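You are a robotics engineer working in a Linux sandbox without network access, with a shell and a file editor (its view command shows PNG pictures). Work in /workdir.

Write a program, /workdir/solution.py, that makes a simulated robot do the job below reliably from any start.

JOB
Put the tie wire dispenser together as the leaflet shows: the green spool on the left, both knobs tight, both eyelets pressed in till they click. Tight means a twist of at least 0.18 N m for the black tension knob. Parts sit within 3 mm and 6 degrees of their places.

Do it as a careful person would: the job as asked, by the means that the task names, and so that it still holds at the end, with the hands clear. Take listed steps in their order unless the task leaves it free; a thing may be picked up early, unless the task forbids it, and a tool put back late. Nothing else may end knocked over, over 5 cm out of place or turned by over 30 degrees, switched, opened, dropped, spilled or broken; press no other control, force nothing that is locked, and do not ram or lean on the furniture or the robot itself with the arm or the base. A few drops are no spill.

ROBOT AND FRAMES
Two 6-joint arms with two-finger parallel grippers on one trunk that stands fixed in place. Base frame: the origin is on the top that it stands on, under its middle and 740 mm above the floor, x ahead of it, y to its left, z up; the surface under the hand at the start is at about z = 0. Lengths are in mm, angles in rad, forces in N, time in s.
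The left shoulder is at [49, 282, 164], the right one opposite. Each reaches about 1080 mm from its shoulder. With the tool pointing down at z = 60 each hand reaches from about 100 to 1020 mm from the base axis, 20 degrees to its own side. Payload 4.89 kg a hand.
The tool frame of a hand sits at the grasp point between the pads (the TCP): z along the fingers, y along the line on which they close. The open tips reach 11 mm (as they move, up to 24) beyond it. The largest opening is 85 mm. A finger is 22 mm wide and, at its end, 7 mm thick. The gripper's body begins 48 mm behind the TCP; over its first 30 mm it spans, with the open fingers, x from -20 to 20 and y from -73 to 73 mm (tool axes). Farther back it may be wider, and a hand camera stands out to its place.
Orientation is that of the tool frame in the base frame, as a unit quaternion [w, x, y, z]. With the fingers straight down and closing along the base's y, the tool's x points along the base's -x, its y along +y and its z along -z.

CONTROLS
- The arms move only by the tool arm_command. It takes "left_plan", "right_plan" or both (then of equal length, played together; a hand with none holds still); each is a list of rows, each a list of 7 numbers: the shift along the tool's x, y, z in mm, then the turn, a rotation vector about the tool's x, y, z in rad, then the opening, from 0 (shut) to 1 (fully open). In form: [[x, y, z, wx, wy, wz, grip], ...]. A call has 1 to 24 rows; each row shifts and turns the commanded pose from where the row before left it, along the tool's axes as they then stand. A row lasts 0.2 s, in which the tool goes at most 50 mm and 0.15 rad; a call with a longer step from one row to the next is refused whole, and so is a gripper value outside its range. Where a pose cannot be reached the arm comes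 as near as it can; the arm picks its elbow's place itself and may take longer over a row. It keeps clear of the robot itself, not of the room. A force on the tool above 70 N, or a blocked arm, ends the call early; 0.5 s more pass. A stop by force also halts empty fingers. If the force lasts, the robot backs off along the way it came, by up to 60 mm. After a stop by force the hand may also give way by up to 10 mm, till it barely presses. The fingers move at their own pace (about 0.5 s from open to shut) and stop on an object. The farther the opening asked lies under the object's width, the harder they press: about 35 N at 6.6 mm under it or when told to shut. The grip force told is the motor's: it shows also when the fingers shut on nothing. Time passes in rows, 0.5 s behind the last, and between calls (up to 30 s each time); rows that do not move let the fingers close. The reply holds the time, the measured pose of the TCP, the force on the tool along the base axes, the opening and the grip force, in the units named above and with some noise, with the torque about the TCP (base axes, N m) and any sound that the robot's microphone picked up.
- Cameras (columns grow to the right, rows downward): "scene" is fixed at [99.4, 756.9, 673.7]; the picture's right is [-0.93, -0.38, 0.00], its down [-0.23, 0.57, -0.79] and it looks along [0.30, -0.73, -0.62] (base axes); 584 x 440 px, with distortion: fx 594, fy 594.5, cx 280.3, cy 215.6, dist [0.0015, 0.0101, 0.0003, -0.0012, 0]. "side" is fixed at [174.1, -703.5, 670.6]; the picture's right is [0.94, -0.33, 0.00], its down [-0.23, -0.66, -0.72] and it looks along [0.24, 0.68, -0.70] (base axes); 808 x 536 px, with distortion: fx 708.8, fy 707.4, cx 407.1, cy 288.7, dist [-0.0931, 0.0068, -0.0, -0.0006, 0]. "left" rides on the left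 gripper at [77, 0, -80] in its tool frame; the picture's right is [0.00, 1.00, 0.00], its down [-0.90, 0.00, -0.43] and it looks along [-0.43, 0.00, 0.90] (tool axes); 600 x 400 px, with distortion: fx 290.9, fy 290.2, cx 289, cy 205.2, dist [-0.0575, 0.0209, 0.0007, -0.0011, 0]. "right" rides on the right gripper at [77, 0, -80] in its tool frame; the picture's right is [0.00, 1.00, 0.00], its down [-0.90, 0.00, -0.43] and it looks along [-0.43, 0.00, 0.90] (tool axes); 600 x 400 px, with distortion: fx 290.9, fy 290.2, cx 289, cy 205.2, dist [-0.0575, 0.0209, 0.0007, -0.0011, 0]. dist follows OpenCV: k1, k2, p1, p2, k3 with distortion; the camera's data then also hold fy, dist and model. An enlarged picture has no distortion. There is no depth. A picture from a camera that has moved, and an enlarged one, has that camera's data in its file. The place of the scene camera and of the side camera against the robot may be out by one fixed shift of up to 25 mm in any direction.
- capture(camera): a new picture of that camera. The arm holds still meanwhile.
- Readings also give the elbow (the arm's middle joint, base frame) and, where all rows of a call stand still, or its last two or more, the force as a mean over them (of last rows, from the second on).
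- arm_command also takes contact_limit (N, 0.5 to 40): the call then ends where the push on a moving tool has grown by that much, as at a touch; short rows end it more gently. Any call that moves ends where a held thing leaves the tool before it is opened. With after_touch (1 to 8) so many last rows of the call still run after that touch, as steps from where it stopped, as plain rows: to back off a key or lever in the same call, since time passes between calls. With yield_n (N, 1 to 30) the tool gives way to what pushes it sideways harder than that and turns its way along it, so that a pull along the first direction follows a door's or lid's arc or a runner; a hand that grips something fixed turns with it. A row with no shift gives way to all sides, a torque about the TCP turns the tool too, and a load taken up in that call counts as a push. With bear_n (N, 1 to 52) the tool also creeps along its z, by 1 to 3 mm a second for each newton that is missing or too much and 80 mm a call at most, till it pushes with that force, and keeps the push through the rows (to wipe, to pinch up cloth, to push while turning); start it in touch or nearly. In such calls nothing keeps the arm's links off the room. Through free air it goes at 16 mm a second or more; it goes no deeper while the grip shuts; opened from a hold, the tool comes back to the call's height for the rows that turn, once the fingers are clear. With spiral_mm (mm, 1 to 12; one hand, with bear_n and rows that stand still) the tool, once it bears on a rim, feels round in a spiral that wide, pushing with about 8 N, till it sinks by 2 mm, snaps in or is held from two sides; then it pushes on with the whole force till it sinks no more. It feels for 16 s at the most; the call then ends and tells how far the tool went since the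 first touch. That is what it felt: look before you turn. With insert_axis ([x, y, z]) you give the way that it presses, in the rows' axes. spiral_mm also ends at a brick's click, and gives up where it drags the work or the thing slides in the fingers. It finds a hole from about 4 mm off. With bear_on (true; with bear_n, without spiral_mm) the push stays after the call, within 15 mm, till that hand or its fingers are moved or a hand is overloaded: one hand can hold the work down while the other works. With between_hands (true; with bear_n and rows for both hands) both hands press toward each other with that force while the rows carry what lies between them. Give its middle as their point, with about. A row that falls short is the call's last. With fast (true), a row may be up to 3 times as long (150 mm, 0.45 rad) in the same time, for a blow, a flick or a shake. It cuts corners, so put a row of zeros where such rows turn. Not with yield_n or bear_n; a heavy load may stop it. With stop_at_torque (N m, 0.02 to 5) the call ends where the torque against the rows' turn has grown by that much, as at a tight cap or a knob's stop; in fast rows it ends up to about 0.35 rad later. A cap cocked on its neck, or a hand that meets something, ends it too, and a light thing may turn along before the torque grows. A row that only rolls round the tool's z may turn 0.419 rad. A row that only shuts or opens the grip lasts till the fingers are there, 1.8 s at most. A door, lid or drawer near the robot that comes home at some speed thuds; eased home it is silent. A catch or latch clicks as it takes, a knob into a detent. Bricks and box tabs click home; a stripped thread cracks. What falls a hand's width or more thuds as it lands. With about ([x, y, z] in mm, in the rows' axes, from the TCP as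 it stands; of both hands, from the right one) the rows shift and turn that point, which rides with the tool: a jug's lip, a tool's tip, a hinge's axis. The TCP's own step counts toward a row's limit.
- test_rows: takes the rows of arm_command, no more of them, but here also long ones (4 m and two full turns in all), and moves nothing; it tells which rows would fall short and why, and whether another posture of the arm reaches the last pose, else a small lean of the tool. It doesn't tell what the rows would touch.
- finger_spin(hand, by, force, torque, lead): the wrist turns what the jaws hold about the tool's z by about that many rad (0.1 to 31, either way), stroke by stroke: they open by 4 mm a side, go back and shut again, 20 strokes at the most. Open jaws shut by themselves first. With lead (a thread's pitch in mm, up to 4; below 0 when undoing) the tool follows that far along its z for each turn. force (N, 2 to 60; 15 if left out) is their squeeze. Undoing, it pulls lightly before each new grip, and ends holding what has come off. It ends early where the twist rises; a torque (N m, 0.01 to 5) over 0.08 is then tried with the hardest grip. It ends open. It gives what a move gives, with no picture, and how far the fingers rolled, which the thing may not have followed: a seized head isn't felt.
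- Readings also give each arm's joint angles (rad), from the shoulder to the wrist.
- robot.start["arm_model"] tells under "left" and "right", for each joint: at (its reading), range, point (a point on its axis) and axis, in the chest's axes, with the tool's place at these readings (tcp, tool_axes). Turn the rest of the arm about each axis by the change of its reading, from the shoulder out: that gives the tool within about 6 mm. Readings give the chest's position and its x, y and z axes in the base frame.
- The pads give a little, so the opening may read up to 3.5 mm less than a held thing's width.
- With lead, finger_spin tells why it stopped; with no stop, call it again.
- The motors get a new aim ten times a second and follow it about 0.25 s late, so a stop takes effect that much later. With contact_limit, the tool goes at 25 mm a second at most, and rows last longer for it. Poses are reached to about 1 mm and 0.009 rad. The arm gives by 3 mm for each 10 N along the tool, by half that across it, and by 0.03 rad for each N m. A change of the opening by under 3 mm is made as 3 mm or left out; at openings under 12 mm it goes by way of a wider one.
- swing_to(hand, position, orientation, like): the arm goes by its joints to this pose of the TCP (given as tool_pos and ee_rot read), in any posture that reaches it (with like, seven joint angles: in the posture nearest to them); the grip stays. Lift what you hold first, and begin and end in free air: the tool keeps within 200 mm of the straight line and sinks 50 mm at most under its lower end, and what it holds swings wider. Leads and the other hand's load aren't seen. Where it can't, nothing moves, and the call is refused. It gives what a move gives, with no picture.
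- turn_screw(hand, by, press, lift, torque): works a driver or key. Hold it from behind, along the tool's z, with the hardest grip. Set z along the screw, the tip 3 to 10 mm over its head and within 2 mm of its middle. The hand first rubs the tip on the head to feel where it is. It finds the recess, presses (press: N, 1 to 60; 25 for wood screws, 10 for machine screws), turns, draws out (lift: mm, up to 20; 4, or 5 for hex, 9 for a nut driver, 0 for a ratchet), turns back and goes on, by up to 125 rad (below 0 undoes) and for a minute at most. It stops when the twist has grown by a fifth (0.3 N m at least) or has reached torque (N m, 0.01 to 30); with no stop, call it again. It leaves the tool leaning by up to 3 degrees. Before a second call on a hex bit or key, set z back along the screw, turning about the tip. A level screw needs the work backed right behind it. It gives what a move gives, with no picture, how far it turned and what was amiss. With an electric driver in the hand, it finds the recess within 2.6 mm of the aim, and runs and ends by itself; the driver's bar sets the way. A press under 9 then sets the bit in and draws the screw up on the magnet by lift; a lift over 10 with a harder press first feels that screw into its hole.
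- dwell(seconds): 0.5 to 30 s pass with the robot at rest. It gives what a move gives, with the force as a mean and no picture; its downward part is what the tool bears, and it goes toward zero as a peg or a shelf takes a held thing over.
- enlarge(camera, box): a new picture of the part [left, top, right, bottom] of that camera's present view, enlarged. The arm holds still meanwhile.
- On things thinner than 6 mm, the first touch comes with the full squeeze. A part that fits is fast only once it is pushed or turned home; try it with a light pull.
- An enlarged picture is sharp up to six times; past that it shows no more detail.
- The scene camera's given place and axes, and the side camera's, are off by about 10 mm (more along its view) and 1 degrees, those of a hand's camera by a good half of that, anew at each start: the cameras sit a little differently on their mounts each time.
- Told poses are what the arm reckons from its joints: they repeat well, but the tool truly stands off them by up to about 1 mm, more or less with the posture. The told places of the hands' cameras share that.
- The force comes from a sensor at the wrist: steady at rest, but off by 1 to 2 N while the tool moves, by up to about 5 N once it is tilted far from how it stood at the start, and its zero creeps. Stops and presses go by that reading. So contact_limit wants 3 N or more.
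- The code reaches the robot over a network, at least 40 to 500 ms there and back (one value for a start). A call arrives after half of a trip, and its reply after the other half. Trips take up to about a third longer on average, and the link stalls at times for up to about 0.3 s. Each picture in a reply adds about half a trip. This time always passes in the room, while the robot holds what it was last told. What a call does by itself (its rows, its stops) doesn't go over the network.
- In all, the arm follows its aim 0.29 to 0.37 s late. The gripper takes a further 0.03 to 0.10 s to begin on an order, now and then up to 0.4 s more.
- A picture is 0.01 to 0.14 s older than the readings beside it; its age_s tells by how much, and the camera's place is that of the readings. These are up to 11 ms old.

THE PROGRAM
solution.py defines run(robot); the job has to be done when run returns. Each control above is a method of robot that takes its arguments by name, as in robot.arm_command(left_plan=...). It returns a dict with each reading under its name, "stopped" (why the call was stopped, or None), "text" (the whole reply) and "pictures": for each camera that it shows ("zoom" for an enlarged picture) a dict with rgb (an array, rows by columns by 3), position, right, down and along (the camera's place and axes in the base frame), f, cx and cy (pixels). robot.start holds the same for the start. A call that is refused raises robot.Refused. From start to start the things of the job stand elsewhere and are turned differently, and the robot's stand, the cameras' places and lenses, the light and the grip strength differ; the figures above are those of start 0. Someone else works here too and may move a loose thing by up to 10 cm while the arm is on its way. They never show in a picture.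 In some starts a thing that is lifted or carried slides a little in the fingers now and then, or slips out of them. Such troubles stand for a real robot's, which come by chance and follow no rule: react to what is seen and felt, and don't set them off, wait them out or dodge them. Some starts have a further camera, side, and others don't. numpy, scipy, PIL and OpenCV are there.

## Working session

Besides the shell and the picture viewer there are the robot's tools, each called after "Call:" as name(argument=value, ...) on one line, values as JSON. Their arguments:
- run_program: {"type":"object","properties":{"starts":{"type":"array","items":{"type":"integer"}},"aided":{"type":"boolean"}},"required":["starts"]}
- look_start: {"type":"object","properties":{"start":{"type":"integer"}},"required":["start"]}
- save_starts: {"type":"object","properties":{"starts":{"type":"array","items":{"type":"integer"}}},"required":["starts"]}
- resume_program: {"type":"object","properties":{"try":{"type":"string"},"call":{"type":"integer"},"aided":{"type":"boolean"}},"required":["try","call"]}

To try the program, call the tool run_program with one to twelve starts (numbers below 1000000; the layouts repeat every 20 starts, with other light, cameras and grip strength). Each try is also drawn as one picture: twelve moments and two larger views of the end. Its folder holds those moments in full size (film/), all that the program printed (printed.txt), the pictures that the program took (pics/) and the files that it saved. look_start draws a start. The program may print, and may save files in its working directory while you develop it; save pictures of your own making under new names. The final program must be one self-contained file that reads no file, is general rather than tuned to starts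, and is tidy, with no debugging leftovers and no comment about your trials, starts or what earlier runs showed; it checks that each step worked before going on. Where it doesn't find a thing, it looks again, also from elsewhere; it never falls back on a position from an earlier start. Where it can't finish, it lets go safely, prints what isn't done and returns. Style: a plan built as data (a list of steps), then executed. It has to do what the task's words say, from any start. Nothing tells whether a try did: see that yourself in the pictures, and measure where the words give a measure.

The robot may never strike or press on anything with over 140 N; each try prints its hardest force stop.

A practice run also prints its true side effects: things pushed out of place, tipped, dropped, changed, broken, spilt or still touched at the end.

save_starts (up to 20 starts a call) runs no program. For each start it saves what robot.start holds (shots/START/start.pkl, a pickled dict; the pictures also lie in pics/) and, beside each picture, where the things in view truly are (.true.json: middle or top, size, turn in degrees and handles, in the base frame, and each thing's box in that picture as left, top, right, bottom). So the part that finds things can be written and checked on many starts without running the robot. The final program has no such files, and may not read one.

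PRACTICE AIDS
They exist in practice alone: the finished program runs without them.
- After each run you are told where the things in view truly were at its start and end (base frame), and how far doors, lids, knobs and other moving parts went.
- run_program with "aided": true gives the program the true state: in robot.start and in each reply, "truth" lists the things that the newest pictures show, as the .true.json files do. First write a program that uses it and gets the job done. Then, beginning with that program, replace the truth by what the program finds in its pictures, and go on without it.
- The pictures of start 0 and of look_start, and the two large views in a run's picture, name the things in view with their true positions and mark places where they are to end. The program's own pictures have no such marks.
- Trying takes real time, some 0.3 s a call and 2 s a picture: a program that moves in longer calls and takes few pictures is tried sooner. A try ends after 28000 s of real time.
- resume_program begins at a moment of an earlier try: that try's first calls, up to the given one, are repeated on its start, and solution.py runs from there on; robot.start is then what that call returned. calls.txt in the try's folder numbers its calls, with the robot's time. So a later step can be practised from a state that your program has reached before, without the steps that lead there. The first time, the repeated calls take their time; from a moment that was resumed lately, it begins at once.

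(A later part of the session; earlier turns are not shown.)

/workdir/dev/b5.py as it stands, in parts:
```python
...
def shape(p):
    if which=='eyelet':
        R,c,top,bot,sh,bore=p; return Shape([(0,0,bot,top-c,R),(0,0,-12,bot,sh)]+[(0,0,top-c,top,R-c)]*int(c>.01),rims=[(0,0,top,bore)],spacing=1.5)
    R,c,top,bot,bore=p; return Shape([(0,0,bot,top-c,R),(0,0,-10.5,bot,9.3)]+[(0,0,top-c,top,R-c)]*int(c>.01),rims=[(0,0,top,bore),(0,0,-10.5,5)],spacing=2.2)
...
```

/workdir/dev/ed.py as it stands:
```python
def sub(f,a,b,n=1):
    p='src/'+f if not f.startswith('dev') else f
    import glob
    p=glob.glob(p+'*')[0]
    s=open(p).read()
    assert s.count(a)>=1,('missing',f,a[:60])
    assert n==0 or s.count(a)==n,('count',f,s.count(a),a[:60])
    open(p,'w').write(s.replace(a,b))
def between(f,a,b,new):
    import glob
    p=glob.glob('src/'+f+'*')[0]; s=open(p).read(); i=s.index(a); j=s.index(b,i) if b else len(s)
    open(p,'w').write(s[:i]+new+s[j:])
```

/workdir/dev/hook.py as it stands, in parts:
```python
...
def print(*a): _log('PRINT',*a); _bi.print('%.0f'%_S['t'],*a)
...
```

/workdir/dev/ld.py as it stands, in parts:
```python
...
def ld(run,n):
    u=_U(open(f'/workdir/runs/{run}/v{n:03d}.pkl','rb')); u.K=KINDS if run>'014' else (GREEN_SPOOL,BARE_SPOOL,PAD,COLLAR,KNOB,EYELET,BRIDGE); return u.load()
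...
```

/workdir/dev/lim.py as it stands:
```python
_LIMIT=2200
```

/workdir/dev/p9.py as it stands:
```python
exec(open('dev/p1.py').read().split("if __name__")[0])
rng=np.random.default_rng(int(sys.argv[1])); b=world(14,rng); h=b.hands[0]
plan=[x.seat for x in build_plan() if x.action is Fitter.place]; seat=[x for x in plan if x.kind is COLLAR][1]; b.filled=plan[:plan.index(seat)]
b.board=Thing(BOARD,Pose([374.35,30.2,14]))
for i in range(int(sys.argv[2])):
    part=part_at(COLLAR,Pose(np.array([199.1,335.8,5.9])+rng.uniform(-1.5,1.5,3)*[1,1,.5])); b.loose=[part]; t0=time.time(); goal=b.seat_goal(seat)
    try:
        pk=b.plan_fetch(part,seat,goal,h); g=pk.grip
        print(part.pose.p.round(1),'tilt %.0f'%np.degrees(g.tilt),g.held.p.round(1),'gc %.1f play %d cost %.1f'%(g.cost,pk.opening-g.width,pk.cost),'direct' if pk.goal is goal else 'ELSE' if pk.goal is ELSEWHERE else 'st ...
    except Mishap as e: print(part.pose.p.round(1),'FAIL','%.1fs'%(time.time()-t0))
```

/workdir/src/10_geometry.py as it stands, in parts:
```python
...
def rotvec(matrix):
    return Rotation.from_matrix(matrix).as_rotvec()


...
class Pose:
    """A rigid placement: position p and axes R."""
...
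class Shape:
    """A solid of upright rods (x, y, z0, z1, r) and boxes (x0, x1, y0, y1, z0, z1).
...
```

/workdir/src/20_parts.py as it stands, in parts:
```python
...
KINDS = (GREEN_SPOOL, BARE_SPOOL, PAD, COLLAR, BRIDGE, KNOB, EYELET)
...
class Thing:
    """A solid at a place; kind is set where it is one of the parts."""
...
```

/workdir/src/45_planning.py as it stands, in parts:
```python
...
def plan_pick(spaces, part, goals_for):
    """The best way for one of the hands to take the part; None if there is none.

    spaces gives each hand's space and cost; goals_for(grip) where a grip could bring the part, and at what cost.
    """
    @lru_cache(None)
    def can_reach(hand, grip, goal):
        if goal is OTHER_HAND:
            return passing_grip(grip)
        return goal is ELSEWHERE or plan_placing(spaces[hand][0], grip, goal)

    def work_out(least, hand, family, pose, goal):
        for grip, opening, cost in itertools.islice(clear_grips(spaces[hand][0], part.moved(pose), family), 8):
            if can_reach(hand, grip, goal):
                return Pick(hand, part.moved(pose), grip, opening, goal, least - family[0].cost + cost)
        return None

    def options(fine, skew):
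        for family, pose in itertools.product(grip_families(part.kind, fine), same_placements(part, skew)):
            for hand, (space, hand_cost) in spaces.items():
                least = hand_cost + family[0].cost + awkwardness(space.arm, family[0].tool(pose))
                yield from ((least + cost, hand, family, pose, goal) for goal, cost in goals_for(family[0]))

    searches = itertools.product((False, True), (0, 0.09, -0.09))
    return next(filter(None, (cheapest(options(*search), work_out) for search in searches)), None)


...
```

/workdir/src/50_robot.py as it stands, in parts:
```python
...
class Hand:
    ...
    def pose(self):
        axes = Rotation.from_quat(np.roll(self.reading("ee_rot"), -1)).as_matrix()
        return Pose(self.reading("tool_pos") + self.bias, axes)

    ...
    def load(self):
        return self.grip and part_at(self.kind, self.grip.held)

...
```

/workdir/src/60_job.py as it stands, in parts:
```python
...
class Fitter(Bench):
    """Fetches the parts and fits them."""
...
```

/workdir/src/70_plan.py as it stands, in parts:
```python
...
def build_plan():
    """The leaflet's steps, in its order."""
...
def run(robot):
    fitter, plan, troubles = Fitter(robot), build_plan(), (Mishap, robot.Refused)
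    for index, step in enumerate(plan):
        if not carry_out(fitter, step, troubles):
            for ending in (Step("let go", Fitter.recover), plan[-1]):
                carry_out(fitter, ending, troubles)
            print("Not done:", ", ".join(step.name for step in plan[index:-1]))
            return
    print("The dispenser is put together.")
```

```bash
cd /workdir && cat dev/ld.py; cat > /tmp/q.py <<'EOF'
exec(open('dev/ld.py').read())
EOF
cat > dev/p10.py <<'EOF'
exec(open('dev/p1.py').read().split("if __name__")[0])
import io
class U(pickle.Unpickler):
    def persistent_load(s,p):
        k=p[0]
        if k=='K': return KINDS[p[1]]
        if k=='S': return KINDS[p[1]].shape
        if k=='G': return globals()[p[1]]
        if k=='N': return Shape(p[1],p[2],spacing=p[3])
        if k=='P': return Pose(p[1],p[2])
        if k=='T': return Thing(p[1],p[2],p[3])
        if k=='V': return ('V',p[4])
for n in (41,42):
    name,a,k,r,tr=U(open('runs/024_start314/v%03d.pkl'%n,'rb')).load()
    for t in a[1][-1][1]: print(n,t.kind and t.kind.name,t.pose.p,np.degrees(rotvec(t.pose.R)),t.shape.half)
    print(r.pose.p,r.pose.R)
EOF
python dev/p10.py
```

```text
import pickle,sys,glob,time,re
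for f in sorted(glob.glob('/workdir/src/*.py')): exec(compile(open(f).read(),f,'exec'))
np.set_printoptions(precision=2,suppress=True,linewidth=200)
class _U(pickle.Unpickler):
    def persistent_load(s,p):
        k=p[0]
        if k=='K': return s.K[p[1]]
        if k=='S': return s.K[p[1]].shape
        if k=='G': return globals()[p[1]]
        if k=='N': return Shape(p[1],p[2],spacing=p[3])
        if k=='P': return Pose(p[1],p[2])
        if k=='T': return Thing(p[1],p[2],p[3])
        if k=='V':
            pic=dict(p[1]); pic['rgb']=cv2.imdecode(pic['rgb'],1); v=View(pic,Pose(*p[2]),p[3],p[4]); v.tool=p[5]; v.picture=pic; v.mount=Pose(*p[2]); v.reference=p[3]; return v
def ld(run,n):
    u=_U(open(f'/workdir/runs/{run}/v{n:03d}.pkl','rb')); u.K=KINDS if run>'014' else (GREEN_SPOOL,BARE_SPOOL,PAD,COLLAR,KNOB,EYELET,BRIDGE); return u.load()
def draw(v,things,text=''):
    im=(255*(v.picture['rgb'][...,::-1]/255.)**.7).astype(np.uint8).copy()
    for t in things:
        for u in v.outline(t)[1]: cv2.circle(im,tuple((u*16).astype(int)),18,(0,255,0),-1,cv2.LINE_AA,4)
    cv2.putText(im,text,(4,24),0,.7,(0,255,255),2); return im
def save(ims,c=2):
    ims=[cv2.resize(i,(600,400)) for i in ims]
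    while len(ims)%c: ims.append(np.zeros_like(ims[0]))
    im=np.vstack([np.hstack(ims[i:i+c]) for i in range(0,len(ims),c)])
    if c==3: im=cv2.resize(im,None,fx=.75,fy=.75,interpolation=cv2.INTER_AREA)
    cv2.imwrite('/workdir/v/m.jpg',im,[1,88])
def err(t,truth):
    L=[x for x in truth if (t.kind.name.split()[-1] if t.kind else 'foot') in x['name'] and 'centre' in x]
    if not L: return np.full(3,np.nan)
    c=t.middle if t.kind else t.pose.p+[0,0,48]
    return min((c-x['centre'] for x in L),key=norm)
41 None [229.47 283.34 102.84] [ -71.   -124.26  -26.36] [20.  74.5 29. ]
41 None [374.35  30.19  11.  ] [0.01 0.   0.39] [150. 430.  14.]
[199.12 335.68   7.35] [[ 1. -0.  0.]
 [ 0.  1. -0.]
 [-0.  0.  1.]]
42 None [238.45 335.09 109.18] [-178.57   -0.38   22.26] [20.  74.5 29. ]
42 None [374.35  30.19  11.  ] [0.01 0.   0.39] [150. 430.  14.]
[199.05 335.86   5.81] [[ 1.  0.  0.]
 [-0.  1. -0.]
 [-0.  0.  1.]]
```

```bash
cd /workdir && sed -i 's/b.board=Thing(BOARD,Pose(\[374.35,30.2,14\]))/b.board=Thing(BOARD,Pose([374.35,30.2,14],rot(UP*np.radians(float(sys.argv[3])))))/' dev/p9.py && (python dev/p9.py 1 10 0.39 > /tmp/a.txt &  python dev/p9.py 2 10 0.7 > /tmp/b.txt; wait); cat /tmp/a.txt; echo; cat /tmp/b.txt; python - <<'EOF'
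import json,glob
for s in range(20):
    for f in sorted(glob.glob(f'/workdir/shots/{s}/pics/*.true.json'))[:4]:
        T=[(t['name'],t['centre'],t['yaw']) for t in json.load(open(f))['things'] if 'foot' in t['name'] or 'board' in t['name']]
        if len(T)==2: print(s,T); break
EOF
```

```text
[200.5 336.2   6.2] tilt 38 [-8.5  0.  20.3] gc 0.4 play 18 cost 2.1 direct 19.0s
[199.2 335.2   5.7] tilt 38 [-8.5  0.  20.3] gc 0.4 play 18 cost 2.1 direct 19.2s
[200.4 334.9   6.6] tilt 38 [-8.5  0.  20.3] gc 0.4 play 18 cost 2.1 direct 19.0s
[199.9 335.4   6.1] tilt 38 [-8.5  0.  20.3] gc 0.4 play 18 cost 2.1 direct 18.6s
[198.7 335.4   5.9] tilt -30 [ 8.5  0.  21.3] gc 0.7 play 8 cost 4.6 direct 7.7s
[197.7 335.8   6.6] tilt 45 [-8.5  0.  20.3] gc 0.5 play 18 cost 2.8 direct 0.9s
[198.5 336.5   5.8] tilt 45 [-8.5  0.  21.3] gc 0.6 play 18 cost 2.9 direct 1.0s
[198.2 337.    5.2] tilt -30 [ 8.5  0.  21.3] gc 0.7 play 14 cost 3.4 direct 13.0s
[198.5 337.3   5.5] tilt -30 [ 8.5  0.  20.3] gc 0.4 play 14 cost 3.1 direct 12.9s
[200.1 336.1   6.4] tilt 38 [-8.5  0.  20.3] gc 0.4 play 18 cost 2.1 direct 19.4s

[199.8 337.2   5.6] tilt -22 [ 8.5  0.  20.3] gc 0.4 play 18 cost 2.5 direct 20.4s
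[198.4 335.6   5.6] tilt 38 [-8.5  0.  20.3] gc 0.4 play 18 cost 2.1 direct 19.6s
[199.6 337.2   5.4] tilt -22 [ 8.5  0.  21.3] gc 0.7 play 18 cost 2.9 direct 20.3s
[199.2 336.3   5.9] tilt 38 [-8.5  0.  20.3] gc 0.4 play 18 cost 2.1 direct 18.6s
[200.3 336.5   6.5] tilt 38 [-10.    0.   20.3] gc 1.2 play 18 cost 2.9 direct 20.3s
[197.9 334.9   5.2] tilt 38 [-8.5  0.  21.3] gc 0.7 play 18 cost 2.4 direct 19.3s
[200.1 337.2   5.2] tilt 38 [-10.    0.   20.3] gc 1.2 play 18 cost 2.9 direct 19.5s
[200.  336.5   6.5] tilt 38 [-10.    0.   20.3] gc 1.2 play 18 cost 2.9 direct 19.8s
[198.4 336.4   5.5] tilt 38 [-8.5  0.  20.3] gc 0.4 play 18 cost 2.1 direct 17.4s
[197.8 336.5   5.2] tilt 38 [-8.5  0.  21.3] gc 0.7 play 18 cost 2.4 direct 18.4s
0 [('red dispenser foot', [375.0, 30.0, 62.0], -90.0), ('tie wire work board', [365.0, 30.0, 14.0], -90.0)]
1 [('red dispenser foot', [375.0, 30.0, 62.0], -90.0), ('tie wire work board', [365.0, 30.0, 14.0], -90.0)]
2 [('red dispenser foot', [325.0, -70.0, 62.0], -90.0), ('tie wire work board', [315.0, -70.0, 14.0], -90.0)]
3 [('red dispenser foot', [325.0, 80.0, 62.0], -90.0), ('tie wire work board', [315.0, 80.0, 14.0], -90.0)]
4 [('red dispenser foot', [325.0, -20.0, 62.0], -90.0), ('tie wire work board', [315.0, -20.0, 14.0], -90.0)]
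5 [('red dispenser foot', [375.0, 30.0, 62.0], -90.0), ('tie wire work board', [365.0, 30.0, 14.0], -90.0)]
6 [('red dispenser foot', [325.0, 30.0, 62.0], -90.0), ('tie wire work board', [315.0, 30.0, 14.0], -90.0)]
7 [('red dispenser foot', [375.0, 30.0, 62.0], -90.0), ('tie wire work board', [365.0, 30.0, 14.0], -90.0)]
8 [('red dispenser foot', [375.0, 30.0, 62.0], -90.0), ('tie wire work board', [365.0, 30.0, 14.0], -90.0)]
10 [('red dispenser foot', [375.0, 30.0, 62.0], -90.0), ('tie wire work board', [365.0, 30.0, 14.0], -90.0)]
11 [('red dispenser foot', [375.0, 30.0, 62.0], -90.0), ('tie wire work board', [365.0, 30.0, 14.0], -90.0)]
12 [('red dispenser foot', [375.0, 80.0, 62.0], -90.0), ('tie wire work board', [365.0, 80.0, 14.0], -90.0)]
13 [('red dispenser foot', [325.0, -20.0, 62.0], -90.0), ('tie wire work board', [315.0, -20.0, 14.0], -90.0)]
14 [('red dispenser foot', [375.0, 30.0, 62.0], -90.0), ('tie wire work board', [365.0, 30.0, 14.0], -90.0)]
16 [('red dispenser foot', [375.0, 30.0, 62.0], -90.0), ('tie wire work board', [365.0, 30.0, 14.0], -90.0)]
17 [('red dispenser foot', [325.0, -20.0, 62.0], -90.0), ('tie wire work board', [315.0, -20.0, 14.0], -90.0)]
19 [('red dispenser foot', [375.0, 30.0, 62.0], -90.0), ('tie wire work board', [365.0, 30.0, 14.0], -90.0)]
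```

```bash
cd /workdir && cat > /tmp/e1.py <<'EOF'
exec(open('dev/ed.py').read())
sub('45','''    searches = itertools.product((False, True), (0, 0.09, -0.09))
''','''    searches = ((False, 0), (True, 0), (True, 0.09), (True, -0.09))
''')
sub('70','''    fitter, plan, troubles = Fitter(robot), build_plan(), (Mishap, robot.Refused)
''','''    fitter, plan = Fitter(robot), build_plan()
    troubles = (Mishap, robot.Refused, ValueError, cv2.error)       # the last two from a fit that breaks down
''')
EOF
python /tmp/e1.py; ./mk.sh dev/hook.py dev/lim.py; (python dev/p9.py 1 8 0.39 > /tmp/a.txt &  python dev/p9.py 2 8 1.0 > /tmp/b.txt; wait); cat /tmp/a.txt; echo; cat /tmp/b.txt; cat src/30_vision.py src/35_finding.py
```

```text
2121 solution.py
[200.5 336.2   6.2] tilt 38 [-8.5  0.  20.3] gc 0.4 play 18 cost 2.1 direct 7.5s
[199.2 335.2   5.7] tilt 38 [-8.5  0.  20.3] gc 0.4 play 18 cost 2.1 direct 7.0s
[200.4 334.9   6.6] tilt 38 [-8.5  0.  20.3] gc 0.4 play 18 cost 2.1 direct 7.2s
[199.9 335.4   6.1] tilt 38 [-8.5  0.  20.3] gc 0.4 play 18 cost 2.1 direct 7.0s
[198.7 335.4   5.9] tilt 38 [-8.5  0.  20.3] gc 0.4 play 18 cost 2.1 direct 6.6s
[197.7 335.8   6.6] tilt 45 [-8.5  0.  20.3] gc 0.5 play 18 cost 2.8 direct 0.8s
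[198.5 336.5   5.8] tilt 45 [-8.5  0.  21.3] gc 0.6 play 18 cost 2.9 direct 1.1s
[198.2 337.    5.2] tilt 38 [-8.5  0.  21.3] gc 0.7 play 18 cost 2.4 direct 7.9s

[199.8 337.2   5.6] tilt -22 [ 8.5  0.  20.3] gc 0.4 play 14 cost 3.3 direct 9.6s
[198.4 335.6   5.6] tilt 38 [-10.    0.   20.3] gc 1.2 play 18 cost 2.9 direct 8.6s
[199.6 337.2   5.4] tilt -22 [10.   0.  20.3] gc 1.1 play 18 cost 3.3 direct 9.2s
[199.2 336.3   5.9] tilt 38 [-10.    0.   19.3] gc 1.2 play 18 cost 2.9 direct 9.0s
[200.3 336.5   6.5] tilt -22 [10.   0.  20.3] gc 1.1 play 14 cost 4.0 direct 9.7s
[197.9 334.9   5.2] tilt 38 [-10.    0.   20.3] gc 1.2 play 18 cost 2.9 direct 7.7s
[200.1 337.2   5.2] tilt -22 [ 8.5  0.  21.3] gc 0.7 play 14 cost 3.7 direct 8.6s
[200.  336.5   6.5] tilt -22 [10.   0.  19.3] gc 1.1 play 18 cost 3.3 direct 8.5s


# ---------------------------------------------------------------------------
# Pictures: edges, colours, and fitting shapes to them
# ---------------------------------------------------------------------------
class View:
    """An enlarged picture of a hand's camera.

    mount corrects the camera's told place, tones are taken against the reference,
    and screens are things known to stand in the way.
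    """

    def __init__(self, picture, mount=Pose(), reference=(0, 0, 0), screens=()):
        u, _, vt = np.linalg.svd(np.array([picture[axis] for axis in ("right", "down", "along")]).T)
        self.told = Pose(picture["position"], u @ vt)
        self.camera = self.told @ mount
        self.f, self.middle = picture["f"], np.array([picture["cx"], picture["cy"]])
        self.size = np.array(picture["rgb"].shape[1::-1])
        self.screens = list(screens)
        level = np.log(cv2.GaussianBlur(picture["rgb"].astype(np.float32), (0, 0), 0.9) + 18)
        light = level.mean(2)
        hue = cv2.GaussianBlur(level - light[..., None], (0, 0), 0.9)
        self.tones = np.dstack([light, 1.6 * (hue[..., 0] - hue[..., 1]), 2.4 * hue[..., 2]])
        self.tones -= np.float32(reference)
        self.edge_maps = lru_cache(4)(self.edge_maps)

    def project(self, points):
        x = self.camera.local(points)
        return self.f * x[..., :2] / np.maximum(x[..., 2:], 1) + self.middle

    def on_level(self, pixels, z):
        """Where the rays through the pixels meet the level z."""
        x = (np.asarray(pixels, float) - self.middle) / self.f
        ray = np.concatenate([x, np.ones_like(x[..., :1])], -1) @ self.camera.R.T
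        return self.camera.p + ray * (z - self.camera.p[2]) / np.minimum(ray[..., 2:], -0.05)

    def shows(self, pixels, margin=4):
        return ((pixels > margin) & (pixels < self.size - 1 - margin)).all(-1)

    def grain(self, point):
        """The size of a pixel at that point."""
        return max(self.camera.local(point)[2], 1) / self.f

    def sample(self, image, pixels):
        pixels = pixels.astype(np.float32)
        return cv2.remap(image, pixels[..., 0], pixels[..., 1], cv2.INTER_LINEAR, borderMode=cv2.BORDER_REPLICATE)

    def outline(self, thing):
        """A thing's visible edge points, their pixels and normals, and how many there should be to judge it by."""
        points, tangents = thing.edges(self.camera.p)
        pixels = self.project(points)
        along = self.project(points + 0.1 * tangents) - pixels
        shown = self.shows(pixels) & (norm(along) > 0.03 / self.grain(thing.pose.p))
        due = max(0.7 * shown.sum(), 30)
        for screen in self.screens:
            shown[shown] = ~screen.hides(points[shown], self.camera.p, 1.0)
        return points[shown], pixels[shown], unit(along[shown])[:, ::-1] * [1, -1], max(shown.sum(), due)

    def trace(self, pixels, normals, reach):
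        """Offset and strength of the likeliest edge within reach pixels along each normal."""
        steps = np.arange(-reach - 2, reach + 3)
        track = pixels[:, None] + steps[:, None] * normals[:, None]
        across = normals[:, None, ::-1] * [1, -1]
        profile = np.mean([self.sample(self.tones, track + s * across) for s in (-1.5, 0, 1.5)], axis=0)
        slope = norm(profile[:, 2:] - profile[:, :-2]) / 2
        before, here, after = slope[:, :-2], slope[:, 1:-1], slope[:, 2:]
        offset = steps[2:-2] + 0.5 * (before - after) / np.minimum(before - 2 * here + after, -1e-9)
        peak = (here >= before) & (here > after) & (here > 0.012)
        merit = peak * np.sqrt(np.minimum(here, 0.15)) * np.exp(-0.5 * (offset / (0.6 * reach)) ** 2)
        best = np.arange(len(pixels)), merit.argmax(1)
        return offset[best], here[best] * (merit[best] > 0)

    def misfit(self, thing, reach):
        """Edge points, their gaps (mm) to the picture's edges, the gaps' gradients, and weights."""
        points, pixels, normals, _ = self.outline(thing)
        if len(points) == 0:
            return points, np.zeros(0), points, np.zeros(0)
        grain = self.grain(points.mean(0))
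        offset, strength = self.trace(pixels, normals, int(np.clip(reach / grain, 2, 40)))
        x = self.camera.local(points)
        gradient = np.column_stack([normals, -np.sum(normals * x[:, :2], 1) / x[:, 2]])
        gradient *= grain * self.f / x[:, 2:]
        return points, np.where(strength > 0, offset * grain, 0), gradient, np.minimum(strength / 0.05, 1)

    def match(self, thing):
        """The share, 0 to 1, of a thing's outline that the picture bears out, give or take a millimetre.

        Edges of each bearing count alike, so that long sides can't make up for missing ends.
        """
        tolerance = max(0.4, 0.9 * self.grain(thing.pose.p))
        thing = fit(thing, [self], (4 * tolerance,), (1, 1) + (FIXED,) * 4, self.camera.R)
        _, gap, gradient, weight = self.misfit(thing, 2 * tolerance)
        normals = unit(gradient[:, :2])
        shares = np.sum(normals @ np.linalg.inv(normals.T @ normals + 0.1 * np.eye(2)) * normals, 1) / 2
        return shares @ (np.sqrt(weight) * np.exp(-0.5 * (gap / tolerance) ** 2)) * len(gap) / self.outline(thing)[3]

    def edge_maps(self, shrink):
        """For eight directions, how near each pixel of the shrunk picture lies to such an edge."""
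        tones = cv2.resize(self.tones, None, fx=1 / shrink, fy=1 / shrink, interpolation=cv2.INTER_AREA)
        gx, gy = (cv2.Sobel(tones, cv2.CV_32F, dx, 1 - dx) / 8 for dx in (1, 0))
        xx, xy, yy = (gx * gx).sum(2), (gx * gy).sum(2), (gy * gy).sum(2)
        bearing, strength = 0.5 * np.arctan2(2 * xy, xx - yy), np.sqrt(xx + yy)
        grid = np.dstack(np.meshgrid(*map(np.arange, strength.shape[::-1])))
        normal = np.dstack([np.cos(bearing), np.sin(bearing)])
        crest = (strength >= self.sample(strength, grid + normal)) & (strength >= self.sample(strength, grid - normal))
        value = crest * np.clip((strength - 0.008) / 0.04, 0, 1)
        maps = [cv2.dilate((value * np.cos(bearing - k * np.pi / 8) ** 16).astype(np.float32), CROSS) for k in range(8)]
        return np.array([cv2.GaussianBlur(m, (0, 0), 0.8) for m in maps])


CROSS = cv2.getStructuringElement(cv2.MORPH_CROSS, (3, 3))
FREE, FIXED = 0.0, 1e4
LEVER = 30.0        # mm that a turn of one radian counts as


def robust_step(jacobian, gap, weight, scale, stiffness, strain):
    """A least-squares step that discounts outliers and is drawn toward undoing the strain."""
    step = np.zeros(len(stiffness))
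    for _ in range(6):
        w = weight / (1 + ((gap - jacobian @ step) / scale) ** 2)
        step = np.linalg.solve(jacobian.T @ (jacobian * w[:, None]) + np.diag(stiffness + 0.03),
                               jacobian.T @ (w * gap) - stiffness * strain)
    return step


def fit(thing, views, reaches, stiffness=(FREE,) * 6, axes=np.eye(3)):
    """Moves a thing till its outline lies on the pictures' edges, looking within each reach (mm) in turn.

    stiffness ties it to where it was: along, then about, the given axes.
    Several pictures may disagree a little: each is given an offset of its own.
    """
    start, offsets = thing.pose, np.zeros((len(views), 2))
    stiffness = np.concatenate([stiffness, np.full(offsets.size, 4.0 if len(views) > 1 else FIXED)])
    for reach in reaches:
        pose = thing.pose
        found = [view.misfit(thing.moved(pose.shifted(view.camera.R[:, :2] @ offset)), reach)
                 for view, offset in zip(views, offsets)]
        points, gap, weight = (np.concatenate([f[i] for f in found]) for i in (0, 1, 3))
        gradient = np.concatenate([f[2] @ view.camera.R.T for f, view in zip(found, views)])
        jacobian = np.hstack([gradient @ axes, np.cross(points - pose.p, gradient) @ axes / LEVER,
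                              block_diag(*[f[2][:, :2] for f in found])])
        strain = np.concatenate([(pose.p - start.p) @ axes, rotvec(pose.R @ start.R.T) @ axes * LEVER, *offsets])
        step = robust_step(jacobian, gap, weight, max(0.15, reach / 4), stiffness, strain)
        thing = thing.moved(Pose(pose.p + axes @ step[:3], rot(axes @ step[3:6] / LEVER) @ pose.R))
        offsets += step[6:].reshape(-1, 2)
    return thing


def sweep(view, guesses, span, cell, keep):
    """Slides each guess across the picture by up to span (mm), in cells of that size; gives the best few."""
    grain = view.grain(guesses[0].pose.p)
    shrink = max(1.0, round(2 * cell / grain) / 2)
    cells = int(span / grain / shrink) + 1
    maps = np.pad(view.edge_maps(shrink), [(0, 0), (cells, cells), (cells, cells)])
    windows = np.lib.stride_tricks.sliding_window_view(maps, (2 * cells + 1,) * 2, axis=(1, 2))
    results = []
    for guess in guesses:
        _, pixels, normals, due = view.outline(guess)
        if len(pixels) < 20:
            continue
        u, v = np.minimum((pixels + 0.5) / shrink, np.array(windows.shape[2:0:-1]) - 1).astype(int).T
        direction = np.round(np.arctan2(normals[:, 1], normals[:, 0]) * 8 / np.pi).astype(int) % 8
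        votes = windows[direction, v, u].sum(0) / due
        row, column = np.unravel_index(votes.argmax(), votes.shape)
        shift = (np.array([column, row]) - cells) * shrink * view.grain(guess.pose.p)
        results.append((votes.max(), guess.moved(guess.pose.shifted(view.camera.R[:, :2] @ shift))))
    return [thing for _, thing in sorted(results, key=lambda r: -r[0])[:keep]]


def triangulate(guess, views, span, cell):
    """Moves a guess to where the rays meet along which it best fits each picture."""
    normal, moment = np.eye(3) / 200, guess.pose.p / 200
    for view in views:
        for seen in sweep(view, [guess], span, cell, 1):
            ray = unit(seen.pose.p - view.camera.p)
            across = np.eye(3) - np.outer(ray, ray)
            normal, moment = normal + across, moment + across @ seen.pose.p
    return guess.moved(Pose(np.linalg.solve(normal, moment), guess.pose.R))


def calibrate(foot, views):
    """Fits the foot's place and the camera's mount together; gives both."""
    foot, sightings = foot.moved(Pose([*foot.pose.p[:2], BOARD_TOP], foot.pose.R)), []
    for view in views:
        guesses = [foot.moved(Pose(foot.pose.p + view.camera.z * depth, rot(UP * yaw) @ foot.pose.R))
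                   for depth in np.linspace(-18, 18, 7) for yaw in (-0.035, 0, 0.035)]
        fits = [fit(guess, [view], (2.5, 2, 1.5, 1.5, 1, 1), (0, 0, 0, 2, 2, 0))
                for guess in sweep(view, guesses, 25, 1.0, 3)]
        sightings.append(view.camera.inverse() @ max(fits or [foot], key=view.match).pose)
    mount, strain = Pose(), np.zeros(10)
    lever = np.array([1, 1, 1, 80, 1, 1, 1, 200, 200, 200])
    stiffness = np.array([0, 0, 2, 0] + [0.03] * 6)
    for turn, scale in enumerate((20, 4, 1, 0.5, 0.4, 0.3, 0.25, 0.2, 0.15, 0.15)):
        rows = []
        for view, sighting in zip(views, sightings):
            view.camera = view.told @ mount
            seen = view.camera @ sighting if turn < 3 else foot.pose
            points, gap, local, weight = view.misfit(foot.moved(seen), min(4 * scale, 1.5))
            gradient = local @ view.camera.R.T
            gap = gap + np.sum(gradient * (points - foot.pose.world(seen.local(points))), 1)
            rows.append(np.column_stack([gap, weight, gradient, np.cross(points - foot.pose.p, gradient)[:, 2],
                                         -local, np.cross(local, view.camera.local(points))]))
        rows = np.concatenate(rows)
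        step = robust_step(rows[:, 2:] / lever, rows[:, 0], rows[:, 1], scale, stiffness, strain)
        strain += step
        step = step / lever
        foot = foot.moved(Pose(foot.pose.p + step[:3], rot(UP * step[3]) @ foot.pose.R))
        mount = mount @ Pose(step[4:7], rot(step[7:]))
    for view in views:
        view.camera = view.told @ mount
    return foot, mount


# ---------------------------------------------------------------------------
# Finding things in pictures
# ---------------------------------------------------------------------------
# Ranges of lightness, red over green, and blue, against the wood of the board.
COLOURS = {
    "cork": [(-1.6, 0.15, -0.7), (0.2, 0.48, -0.15)],
    "blue": [(-2.0, -1.6, 0.72), (0.6, -0.4, 2.4)],
    "green": [(-2.0, -2.2, 0.2), (0.3, -0.62, 1.1)],
    "black": [(-2.4, -0.42, 0.0), (0.2, 0.03, 0.62)],
    "white": [(-0.75, -0.42, -0.03), (1.2, 0.02, 0.6)],
    "grey": [(-1.6, -0.48, 0.12), (1.0, -0.06, 0.7)],
    "cloth": [(-1.6, 0.42, -1.1), (0.4, 1.2, -0.3)],
}
CELL = 1.5
GRID = np.dstack(np.meshgrid(np.arange(40, 720, CELL), np.arange(-800, 800, CELL), [22.0])).astype(np.float32)
GOOD_MATCH = 0.6


def coloured(tones, colour):
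    low, high = COLOURS[colour]
    return ((tones >= low) & (tones <= high)).all(-1)


def from_above(view):
    """The picture's tones laid out on GRID, and where it shows any."""
    pixels = view.project(GRID)
    return view.sample(view.tones, pixels), view.shows(pixels)


def patches(mask, least_area):
    """The smallest rectangle (middle, sides, yaw) around each large patch of a mask on GRID."""
    mask = cv2.morphologyEx(mask.astype(np.uint8), cv2.MORPH_OPEN, np.ones((7, 7)))
    for contour in cv2.findContours(mask, cv2.RETR_EXTERNAL, cv2.CHAIN_APPROX_SIMPLE)[0]:
        if cv2.contourArea(contour) * CELL ** 2 > least_area:
            middle, sides, degrees = cv2.minAreaRect(GRID[contour[:, 0, 1], contour[:, 0, 0], :2])
            yield middle, np.array(sides), np.radians(degrees)


def find_foot(view):
    """The foot, roughly, as a red oblong of its size; None if the picture shows none."""
    tones, shown = from_above(view)
    redness = tones[..., 1] + 0.4 * tones[..., 2]
    guesses = []
    for level in np.median(redness[shown]) + np.arange(0.2, 0.7, 0.1):
        for middle, sides, yaw in patches(shown & (redness > level), 15000):
            if norm(np.sort(sides) - [130, 190]) < 35:
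                yaw += np.pi / 2 * (sides[0] > sides[1])
                guesses += [Thing(FOOT, Pose([*middle, BOARD_TOP], rot(UP * (yaw + half)))) for half in (0, np.pi)]
    fits = [fit(foot, [view], (5, 4, 3, 2), (0, 0, 0.3, FIXED, FIXED, 0)) for foot in guesses]
    return max((foot for foot in fits if view.match(foot) > 0.4), key=view.match, default=None)


def find_leaflet(views, board):
    """The leaflet on its stand behind the board, as a solid to keep clear of; failing that, all the room there."""
    guesses = [Thing(SHEET, board.pose @ Pose([170, y, -BOARD_TOP], rot(UP * yaw) @ rot(Y_AXIS * SHEET_LEAN)))
               for y in range(-180, 181, 30) for yaw in (-0.06, -0.03, 0, 0.03, 0.06)]
    fits = [fit(sheet, views, (8, 6, 4, 3), (0, 0, 1, FIXED, 1, 0))
            for view in views for sheet in sweep(view, guesses, 20, 3, 3)]
    sheet = max(fits, key=lambda sheet: mean_match(sheet, views), default=None)
    if sheet and mean_match(sheet, views) > 0.7:
        return Thing(LEAFLET, sheet.pose)
    return Thing(BEHIND_BOARD, guesses[len(guesses) // 2].pose)


def wood_tone(view, foot):
    """The board's tone in this picture, against which colours are judged."""
    spots = np.array([(x, y, 0) for x in range(-150, 131, 20) for y in range(-410, 411, 20) if abs(y) > 110])
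    pixels = view.project(foot.pose.world(spots))
    return np.median(view.sample(view.tones, pixels[view.shows(pixels)][None])[0], axis=0)


def find_heaps(view, foot):
    """Boxes around the heaps of cloth that the picture shows."""
    tones, shown = from_above(view)
    shown &= foot.shape.distance(foot.pose.local(GRID)) > 30
    return [Thing(Shape(boxes=[(-x, x, -y, y, 0, 45), (25 - x, x - 25, 25 - y, y - 25, 0, 130)], spacing=20),
                  Pose([*middle, 0], rot(UP * yaw)))
            for middle, sides, yaw in patches(shown & coloured(tones, "cloth"), 8000) for x, y in [sides / 2]]


def on_grid(view, points):
    """The cells of GRID at which the points show."""
    eye = view.camera.p
    crossings = eye + (points - eye) * (GRID[0, 0, 2] - eye[2]) / np.minimum(points[:, 2:] - eye[2], -1)
    return np.round((crossings - GRID[0, 0])[:, :2] / CELL).astype(np.int32)


def near_edges(things, view, width):
    """Where on GRID the things' edges show."""
    mask = np.zeros(GRID.shape[:2], np.uint8)
    for thing in things:
        points, tangents = thing.edges(view.camera.p)
        ends = np.stack([on_grid(view, points + s * tangents) for s in (-8, 8)], 1)
        cv2.polylines(mask, list(ends), False, 1, int(width / CELL))
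    return mask > 0


def round_leads(kind, view, board):
    """Places where a patch of a round part's colour and size stands out from board or table, each with its merit."""
    def share(mask, widths):
        return cv2.blur((mask & shown).astype(np.float32), (int(widths * kind.width / CELL) | 1,) * 2)

    tones, shown = from_above(view)
    corners = board.pose.world([(*BOARD.boxes[0, :2][[0, 1], ends], 0) for ends in ((0, 0), (0, 1), (1, 1), (1, 0))])
    on_board = cv2.fillConvexPoly(np.zeros(shown.shape, np.uint8), on_grid(view, corners), 1) > 0
    wood, table = (np.median(tones[shown & where], axis=0) if (shown & where).any() else 0
                   for where in (on_board, ~on_board & coloured(tones, "grey")))
    levels = np.clip((tones - np.where(on_board[..., None], wood, table)) * 60 + 128, 0, 255).astype(np.uint8)
    contrast = (levels.astype(np.float32) - cv2.medianBlur(levels, 2 * int(1.3 * kind.width) + 1)) / 60
    mask = coloured(tones, kind.colour)
    dark = coloured(tones, "black") & (norm(contrast) > 0.2) & (on_board | (contrast[..., 0] < 0))
    if kind.colour == "white":
        mask &= contrast[..., 0] > 0.12
    elif kind.colour == "cork":
        mask &= board.shape.distance(board.pose.local(GRID + [0, 0, 2])) > 2.1
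    elif kind is KNOB:
        mask = dark
    elif kind.shape is SPOOL:
        mask = dark | coloured(tones, "green")
    merit = share(mask, 0.8) - 1.5 * share(mask, 2.0)
    if kind.shape is SPOOL:
        greenness = np.minimum(3 * share(coloured(tones, "green"), 1.5), 0.2)
        merit = share(mask, 1.0) - share(mask, 2.4) + (greenness if kind is GREEN_SPOOL else -greenness)
    merit = cv2.GaussianBlur(merit, (0, 0), 2)
    peaks = (merit > 0.12) & (merit == cv2.dilate(merit, np.ones((int(1.2 * kind.width / CELL) | 1,) * 2)))
    return [(m, part_at(kind, Pose(p))) for m, p in zip(merit[peaks], GRID[peaks])]


def bar_leads(view, fixtures):
    """Places and bearings of long straight edges beside something grey, each with its merit."""
    tones, shown = from_above(view)
    unknown = cv2.erode(shown.astype(np.uint8), np.ones((5, 5))).astype(bool) & ~near_edges(fixtures, view, 7)
    grey = cv2.dilate(coloured(tones, "grey").astype(np.uint8), np.ones((5, 5))) > 0
    leads = []
    for channel in (0, 2):
        levels = np.clip(tones[..., channel] * 130 + 140, 0, 255).astype(np.uint8)
        segments = cv2.createLineSegmentDetector().detect(levels)[0]
        for a, b in [] if segments is None else segments.reshape(-1, 2, 2):
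            if 40 < norm(b - a) * CELL < 190:
                column, row = np.clip(line(a, b, 2)[0], 0, np.array(grey.shape[::-1]) - 1).astype(int).T
                share = np.mean((unknown & grey)[row, column])
                if share > 0.6:
                    axes = rot(UP * np.arctan2(a[0] - b[0], b[1] - a[1]))
                    leads.append((share * norm(b - a) * CELL / 170,
                                  part_at(BRIDGE, Pose(GRID[row, column].mean(0), axes))))
    return leads


def attitudes(lead, view):
    """The ways in which a part might lie where a lead shows."""
    kind, pixel = lead.kind, view.project(lead.pose.p)
    if kind is BRIDGE:
        bearing = np.arctan2(-lead.pose.R[0, 1], lead.pose.R[1, 1])
        rolls = [0, 180] + [s * r for s in (-1, 1) for r in (25, 45, 57, 68, 80, 92, 110)]
        return [lead.moved(Pose(view.on_level(pixel, 20 + 45 * max(np.cos(roll), 0)),
                                rot(UP * (bearing + yaw)) @ rot(X_AXIS * pitch) @ rot(Y_AXIS * roll)))
                for roll in np.radians(rolls) for pitch in (-0.14, 0, 0.14) for yaw in (-0.03, 0, 0.03)]
    count = 110 if kind.reversible else 220
    z = np.linspace(1, 0 if kind.reversible else -1, count)
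    bearing = np.arange(count) * np.pi * (3 - 5 ** 0.5)
    axes = np.column_stack([np.sqrt(1 - z * z) * np.cos(bearing), np.sqrt(1 - z * z) * np.sin(bearing), z])
    return [lead.moved(Pose(lead.pose.p, turn_onto(UP, axis))) for axis in axes]


def colour_agrees(part, view):
    """Whether the part's surface shows, and in its colour."""
    kind, eye = part.kind, view.camera.p
    if kind is BRIDGE:
        skin = [line([x, -80, z], [x, 80, z], 5)[0] for x, z in ((11, 0), (-11, 0), (7, 4), (-7, 4), (0, -4))]
    elif kind.shape is SPOOL:
        skin = [circle(0, 0, z, 26.4, 36)[0] for z in (-12, 0, 12)]
    else:
        skin = [circle(0, 0, s * kind.height / 2, 0.38 * kind.width, 24)[0] for s in (-1, 1)]
        skin += [circle(0, 0, 0, kind.width / 2, 24)[0]]
    points = part.pose.world(np.concatenate(skin))
    for screen, grow in [(part, -0.15)] + [(screen, 1.0) for screen in view.screens]:
        points = points[~screen.hides(points, eye, grow)]
    pixels = view.project(points)
    pixels = pixels[view.shows(pixels)]
    facing = abs(part.pose.z @ unit(eye - part.pose.p))
    if len(pixels) < 8 or kind.shape is SPOOL and facing > 0.982 or kind is PAD and facing < 0.35:
        return False
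    tones = view.sample(view.tones, pixels[None])[0]
    if kind is BARE_SPOOL:
        return np.mean(coloured(tones, GREEN_SPOOL.colour)) < 0.05
    return np.mean(coloured(tones, kind.colour)) > (0.55 if kind is BRIDGE else 0.35)


def mean_match(thing, views):
    return np.mean([view.match(thing) for view in views])


def fineness(kind):
    """The size of a sweep's cells for this kind, and the reaches of the fit that follows."""
    cell = 1.6 if kind is BRIDGE else kind.shape.radius / 22
    return cell, np.array([3, 2, 1.5, 1, 1, 0.7, 0.7]) * np.clip(cell, 0.7, 1.3)


def recognise(guesses, views, span):
    """The part as it best fits the views, starting from the guesses; None if they don't bear it out.

    A part that may as well be standing upright is taken to be so.
    """
    def merit(part):
        sunk = -min(part.points[:, 2].min(), *(screen.distance(part.points, 0).min() for screen in views[0].screens))
        return mean_match(part, views) - 0.02 * max(sunk - 9, 0)

    kind = guesses[0].kind
    cell, reaches = fineness(kind)
    sightings = [fit(guess, [view], reaches[:5]) for view in views for guess in sweep(view, guesses, span, cell, 7)]
    fits = [fit(triangulate(sighting, views, 15, cell), views, reaches[1:]) for sighting in sightings]
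    if not fits:
        return None
    best = max(fits, key=merit)
    if kind.reversible and best.pose.z[2] < 0:
        best = best.moved(best.pose @ Pose(R=rot(X_AXIS * np.pi)))
    if best.pose.z[2] > 0.85:
        level = turn_onto(best.pose.z, UP) @ best.pose.R
        top = best.pose.world([0, 0, kind.height / 2])
        upright = fit(best.moved(Pose(top - UP * kind.height / 2, level)), views, reaches, (0, 0, 0, FIXED, FIXED, 0))
        if merit(upright) > merit(best) - (0.09 if len(views) == 1 else 0.03):
            best = upright
    if min(view.match(best) for view in views) > GOOD_MATCH - 0.08 and merit(best) > GOOD_MATCH:
        return best if any(colour_agrees(best, view) for view in views) else None
    return None


def refit(thing, view, span, stiffness, axes=np.eye(3), yaws=(0,)):
    """The best fit of a thing whose place is known to within span, its turn about the third axis to within yaws."""
    cell, reaches = fineness(thing.kind or BRIDGE)
    guesses = [thing.moved(Pose(thing.pose.p, rot(axes[:, 2] * yaw) @ thing.pose.R)) for yaw in yaws]
    weights = axes @ np.diag(np.add(stiffness[:3], 0.3)) @ axes.T
    starts = [thing]
    for seen in sweep(view, guesses, span, min(cell, 0.8), 3):
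        ray = seen.pose.p - view.camera.p
        depth = (thing.pose.p - seen.pose.p) @ weights @ ray / (ray @ weights @ ray)
        starts.append(thing.moved(seen.pose.shifted(ray * depth)))
    return max((fit(start, [view], reaches[1:], stiffness, axes) for start in starts), key=view.match)


def fit_held(part, view):
    """A part in the fingers, which may have slid down or swung between them; None if the view doesn't bear it out."""
    def tried(slides, swings, stiffness):
        pivot = view.tool @ Pose([0, 0, 15])
        swung = [pivot @ Pose(R=rot(Y_AXIS * swing)) @ pivot.inverse() @ part.pose for swing in swings]
        return [refit(part.moved(pose.shifted(-UP * slide)), view, 10, (stiffness,) * 3 + (10, 0.5, 10), view.tool.R)
                for pose in swung for slide in slides]

    def merit(seen):
        shift, swing = seen.pose.gap(part.pose)
        return view.match(seen) - 0.002 * shift - 0.1 * np.sqrt(swing)

    best = max(tried([0], (0, -0.1, 0.1), 3), key=merit)
    if view.match(best) < 0.76 or np.any(np.greater(best.pose.gap(part.pose), (3, 0.15))):
        best = max([best] + tried((0, 6, 12, 18), np.linspace(-0.75, 0.75, 9), 0.4), key=merit)
    return best if view.match(best) > (0.45 if part.kind is BRIDGE else 0.6) else None


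def come_to_rest(part, supports, eye):
    """The part moved along the line of sight onto what bears it, if that takes but a few millimetres."""
    gap = min(support.distance(part.points).min() for support in supports) - 0.2
    ray = part.pose.p - eye
    return part.moved(part.pose.shifted(ray * gap / -ray[2])) if -7 < gap < 3 else part
```

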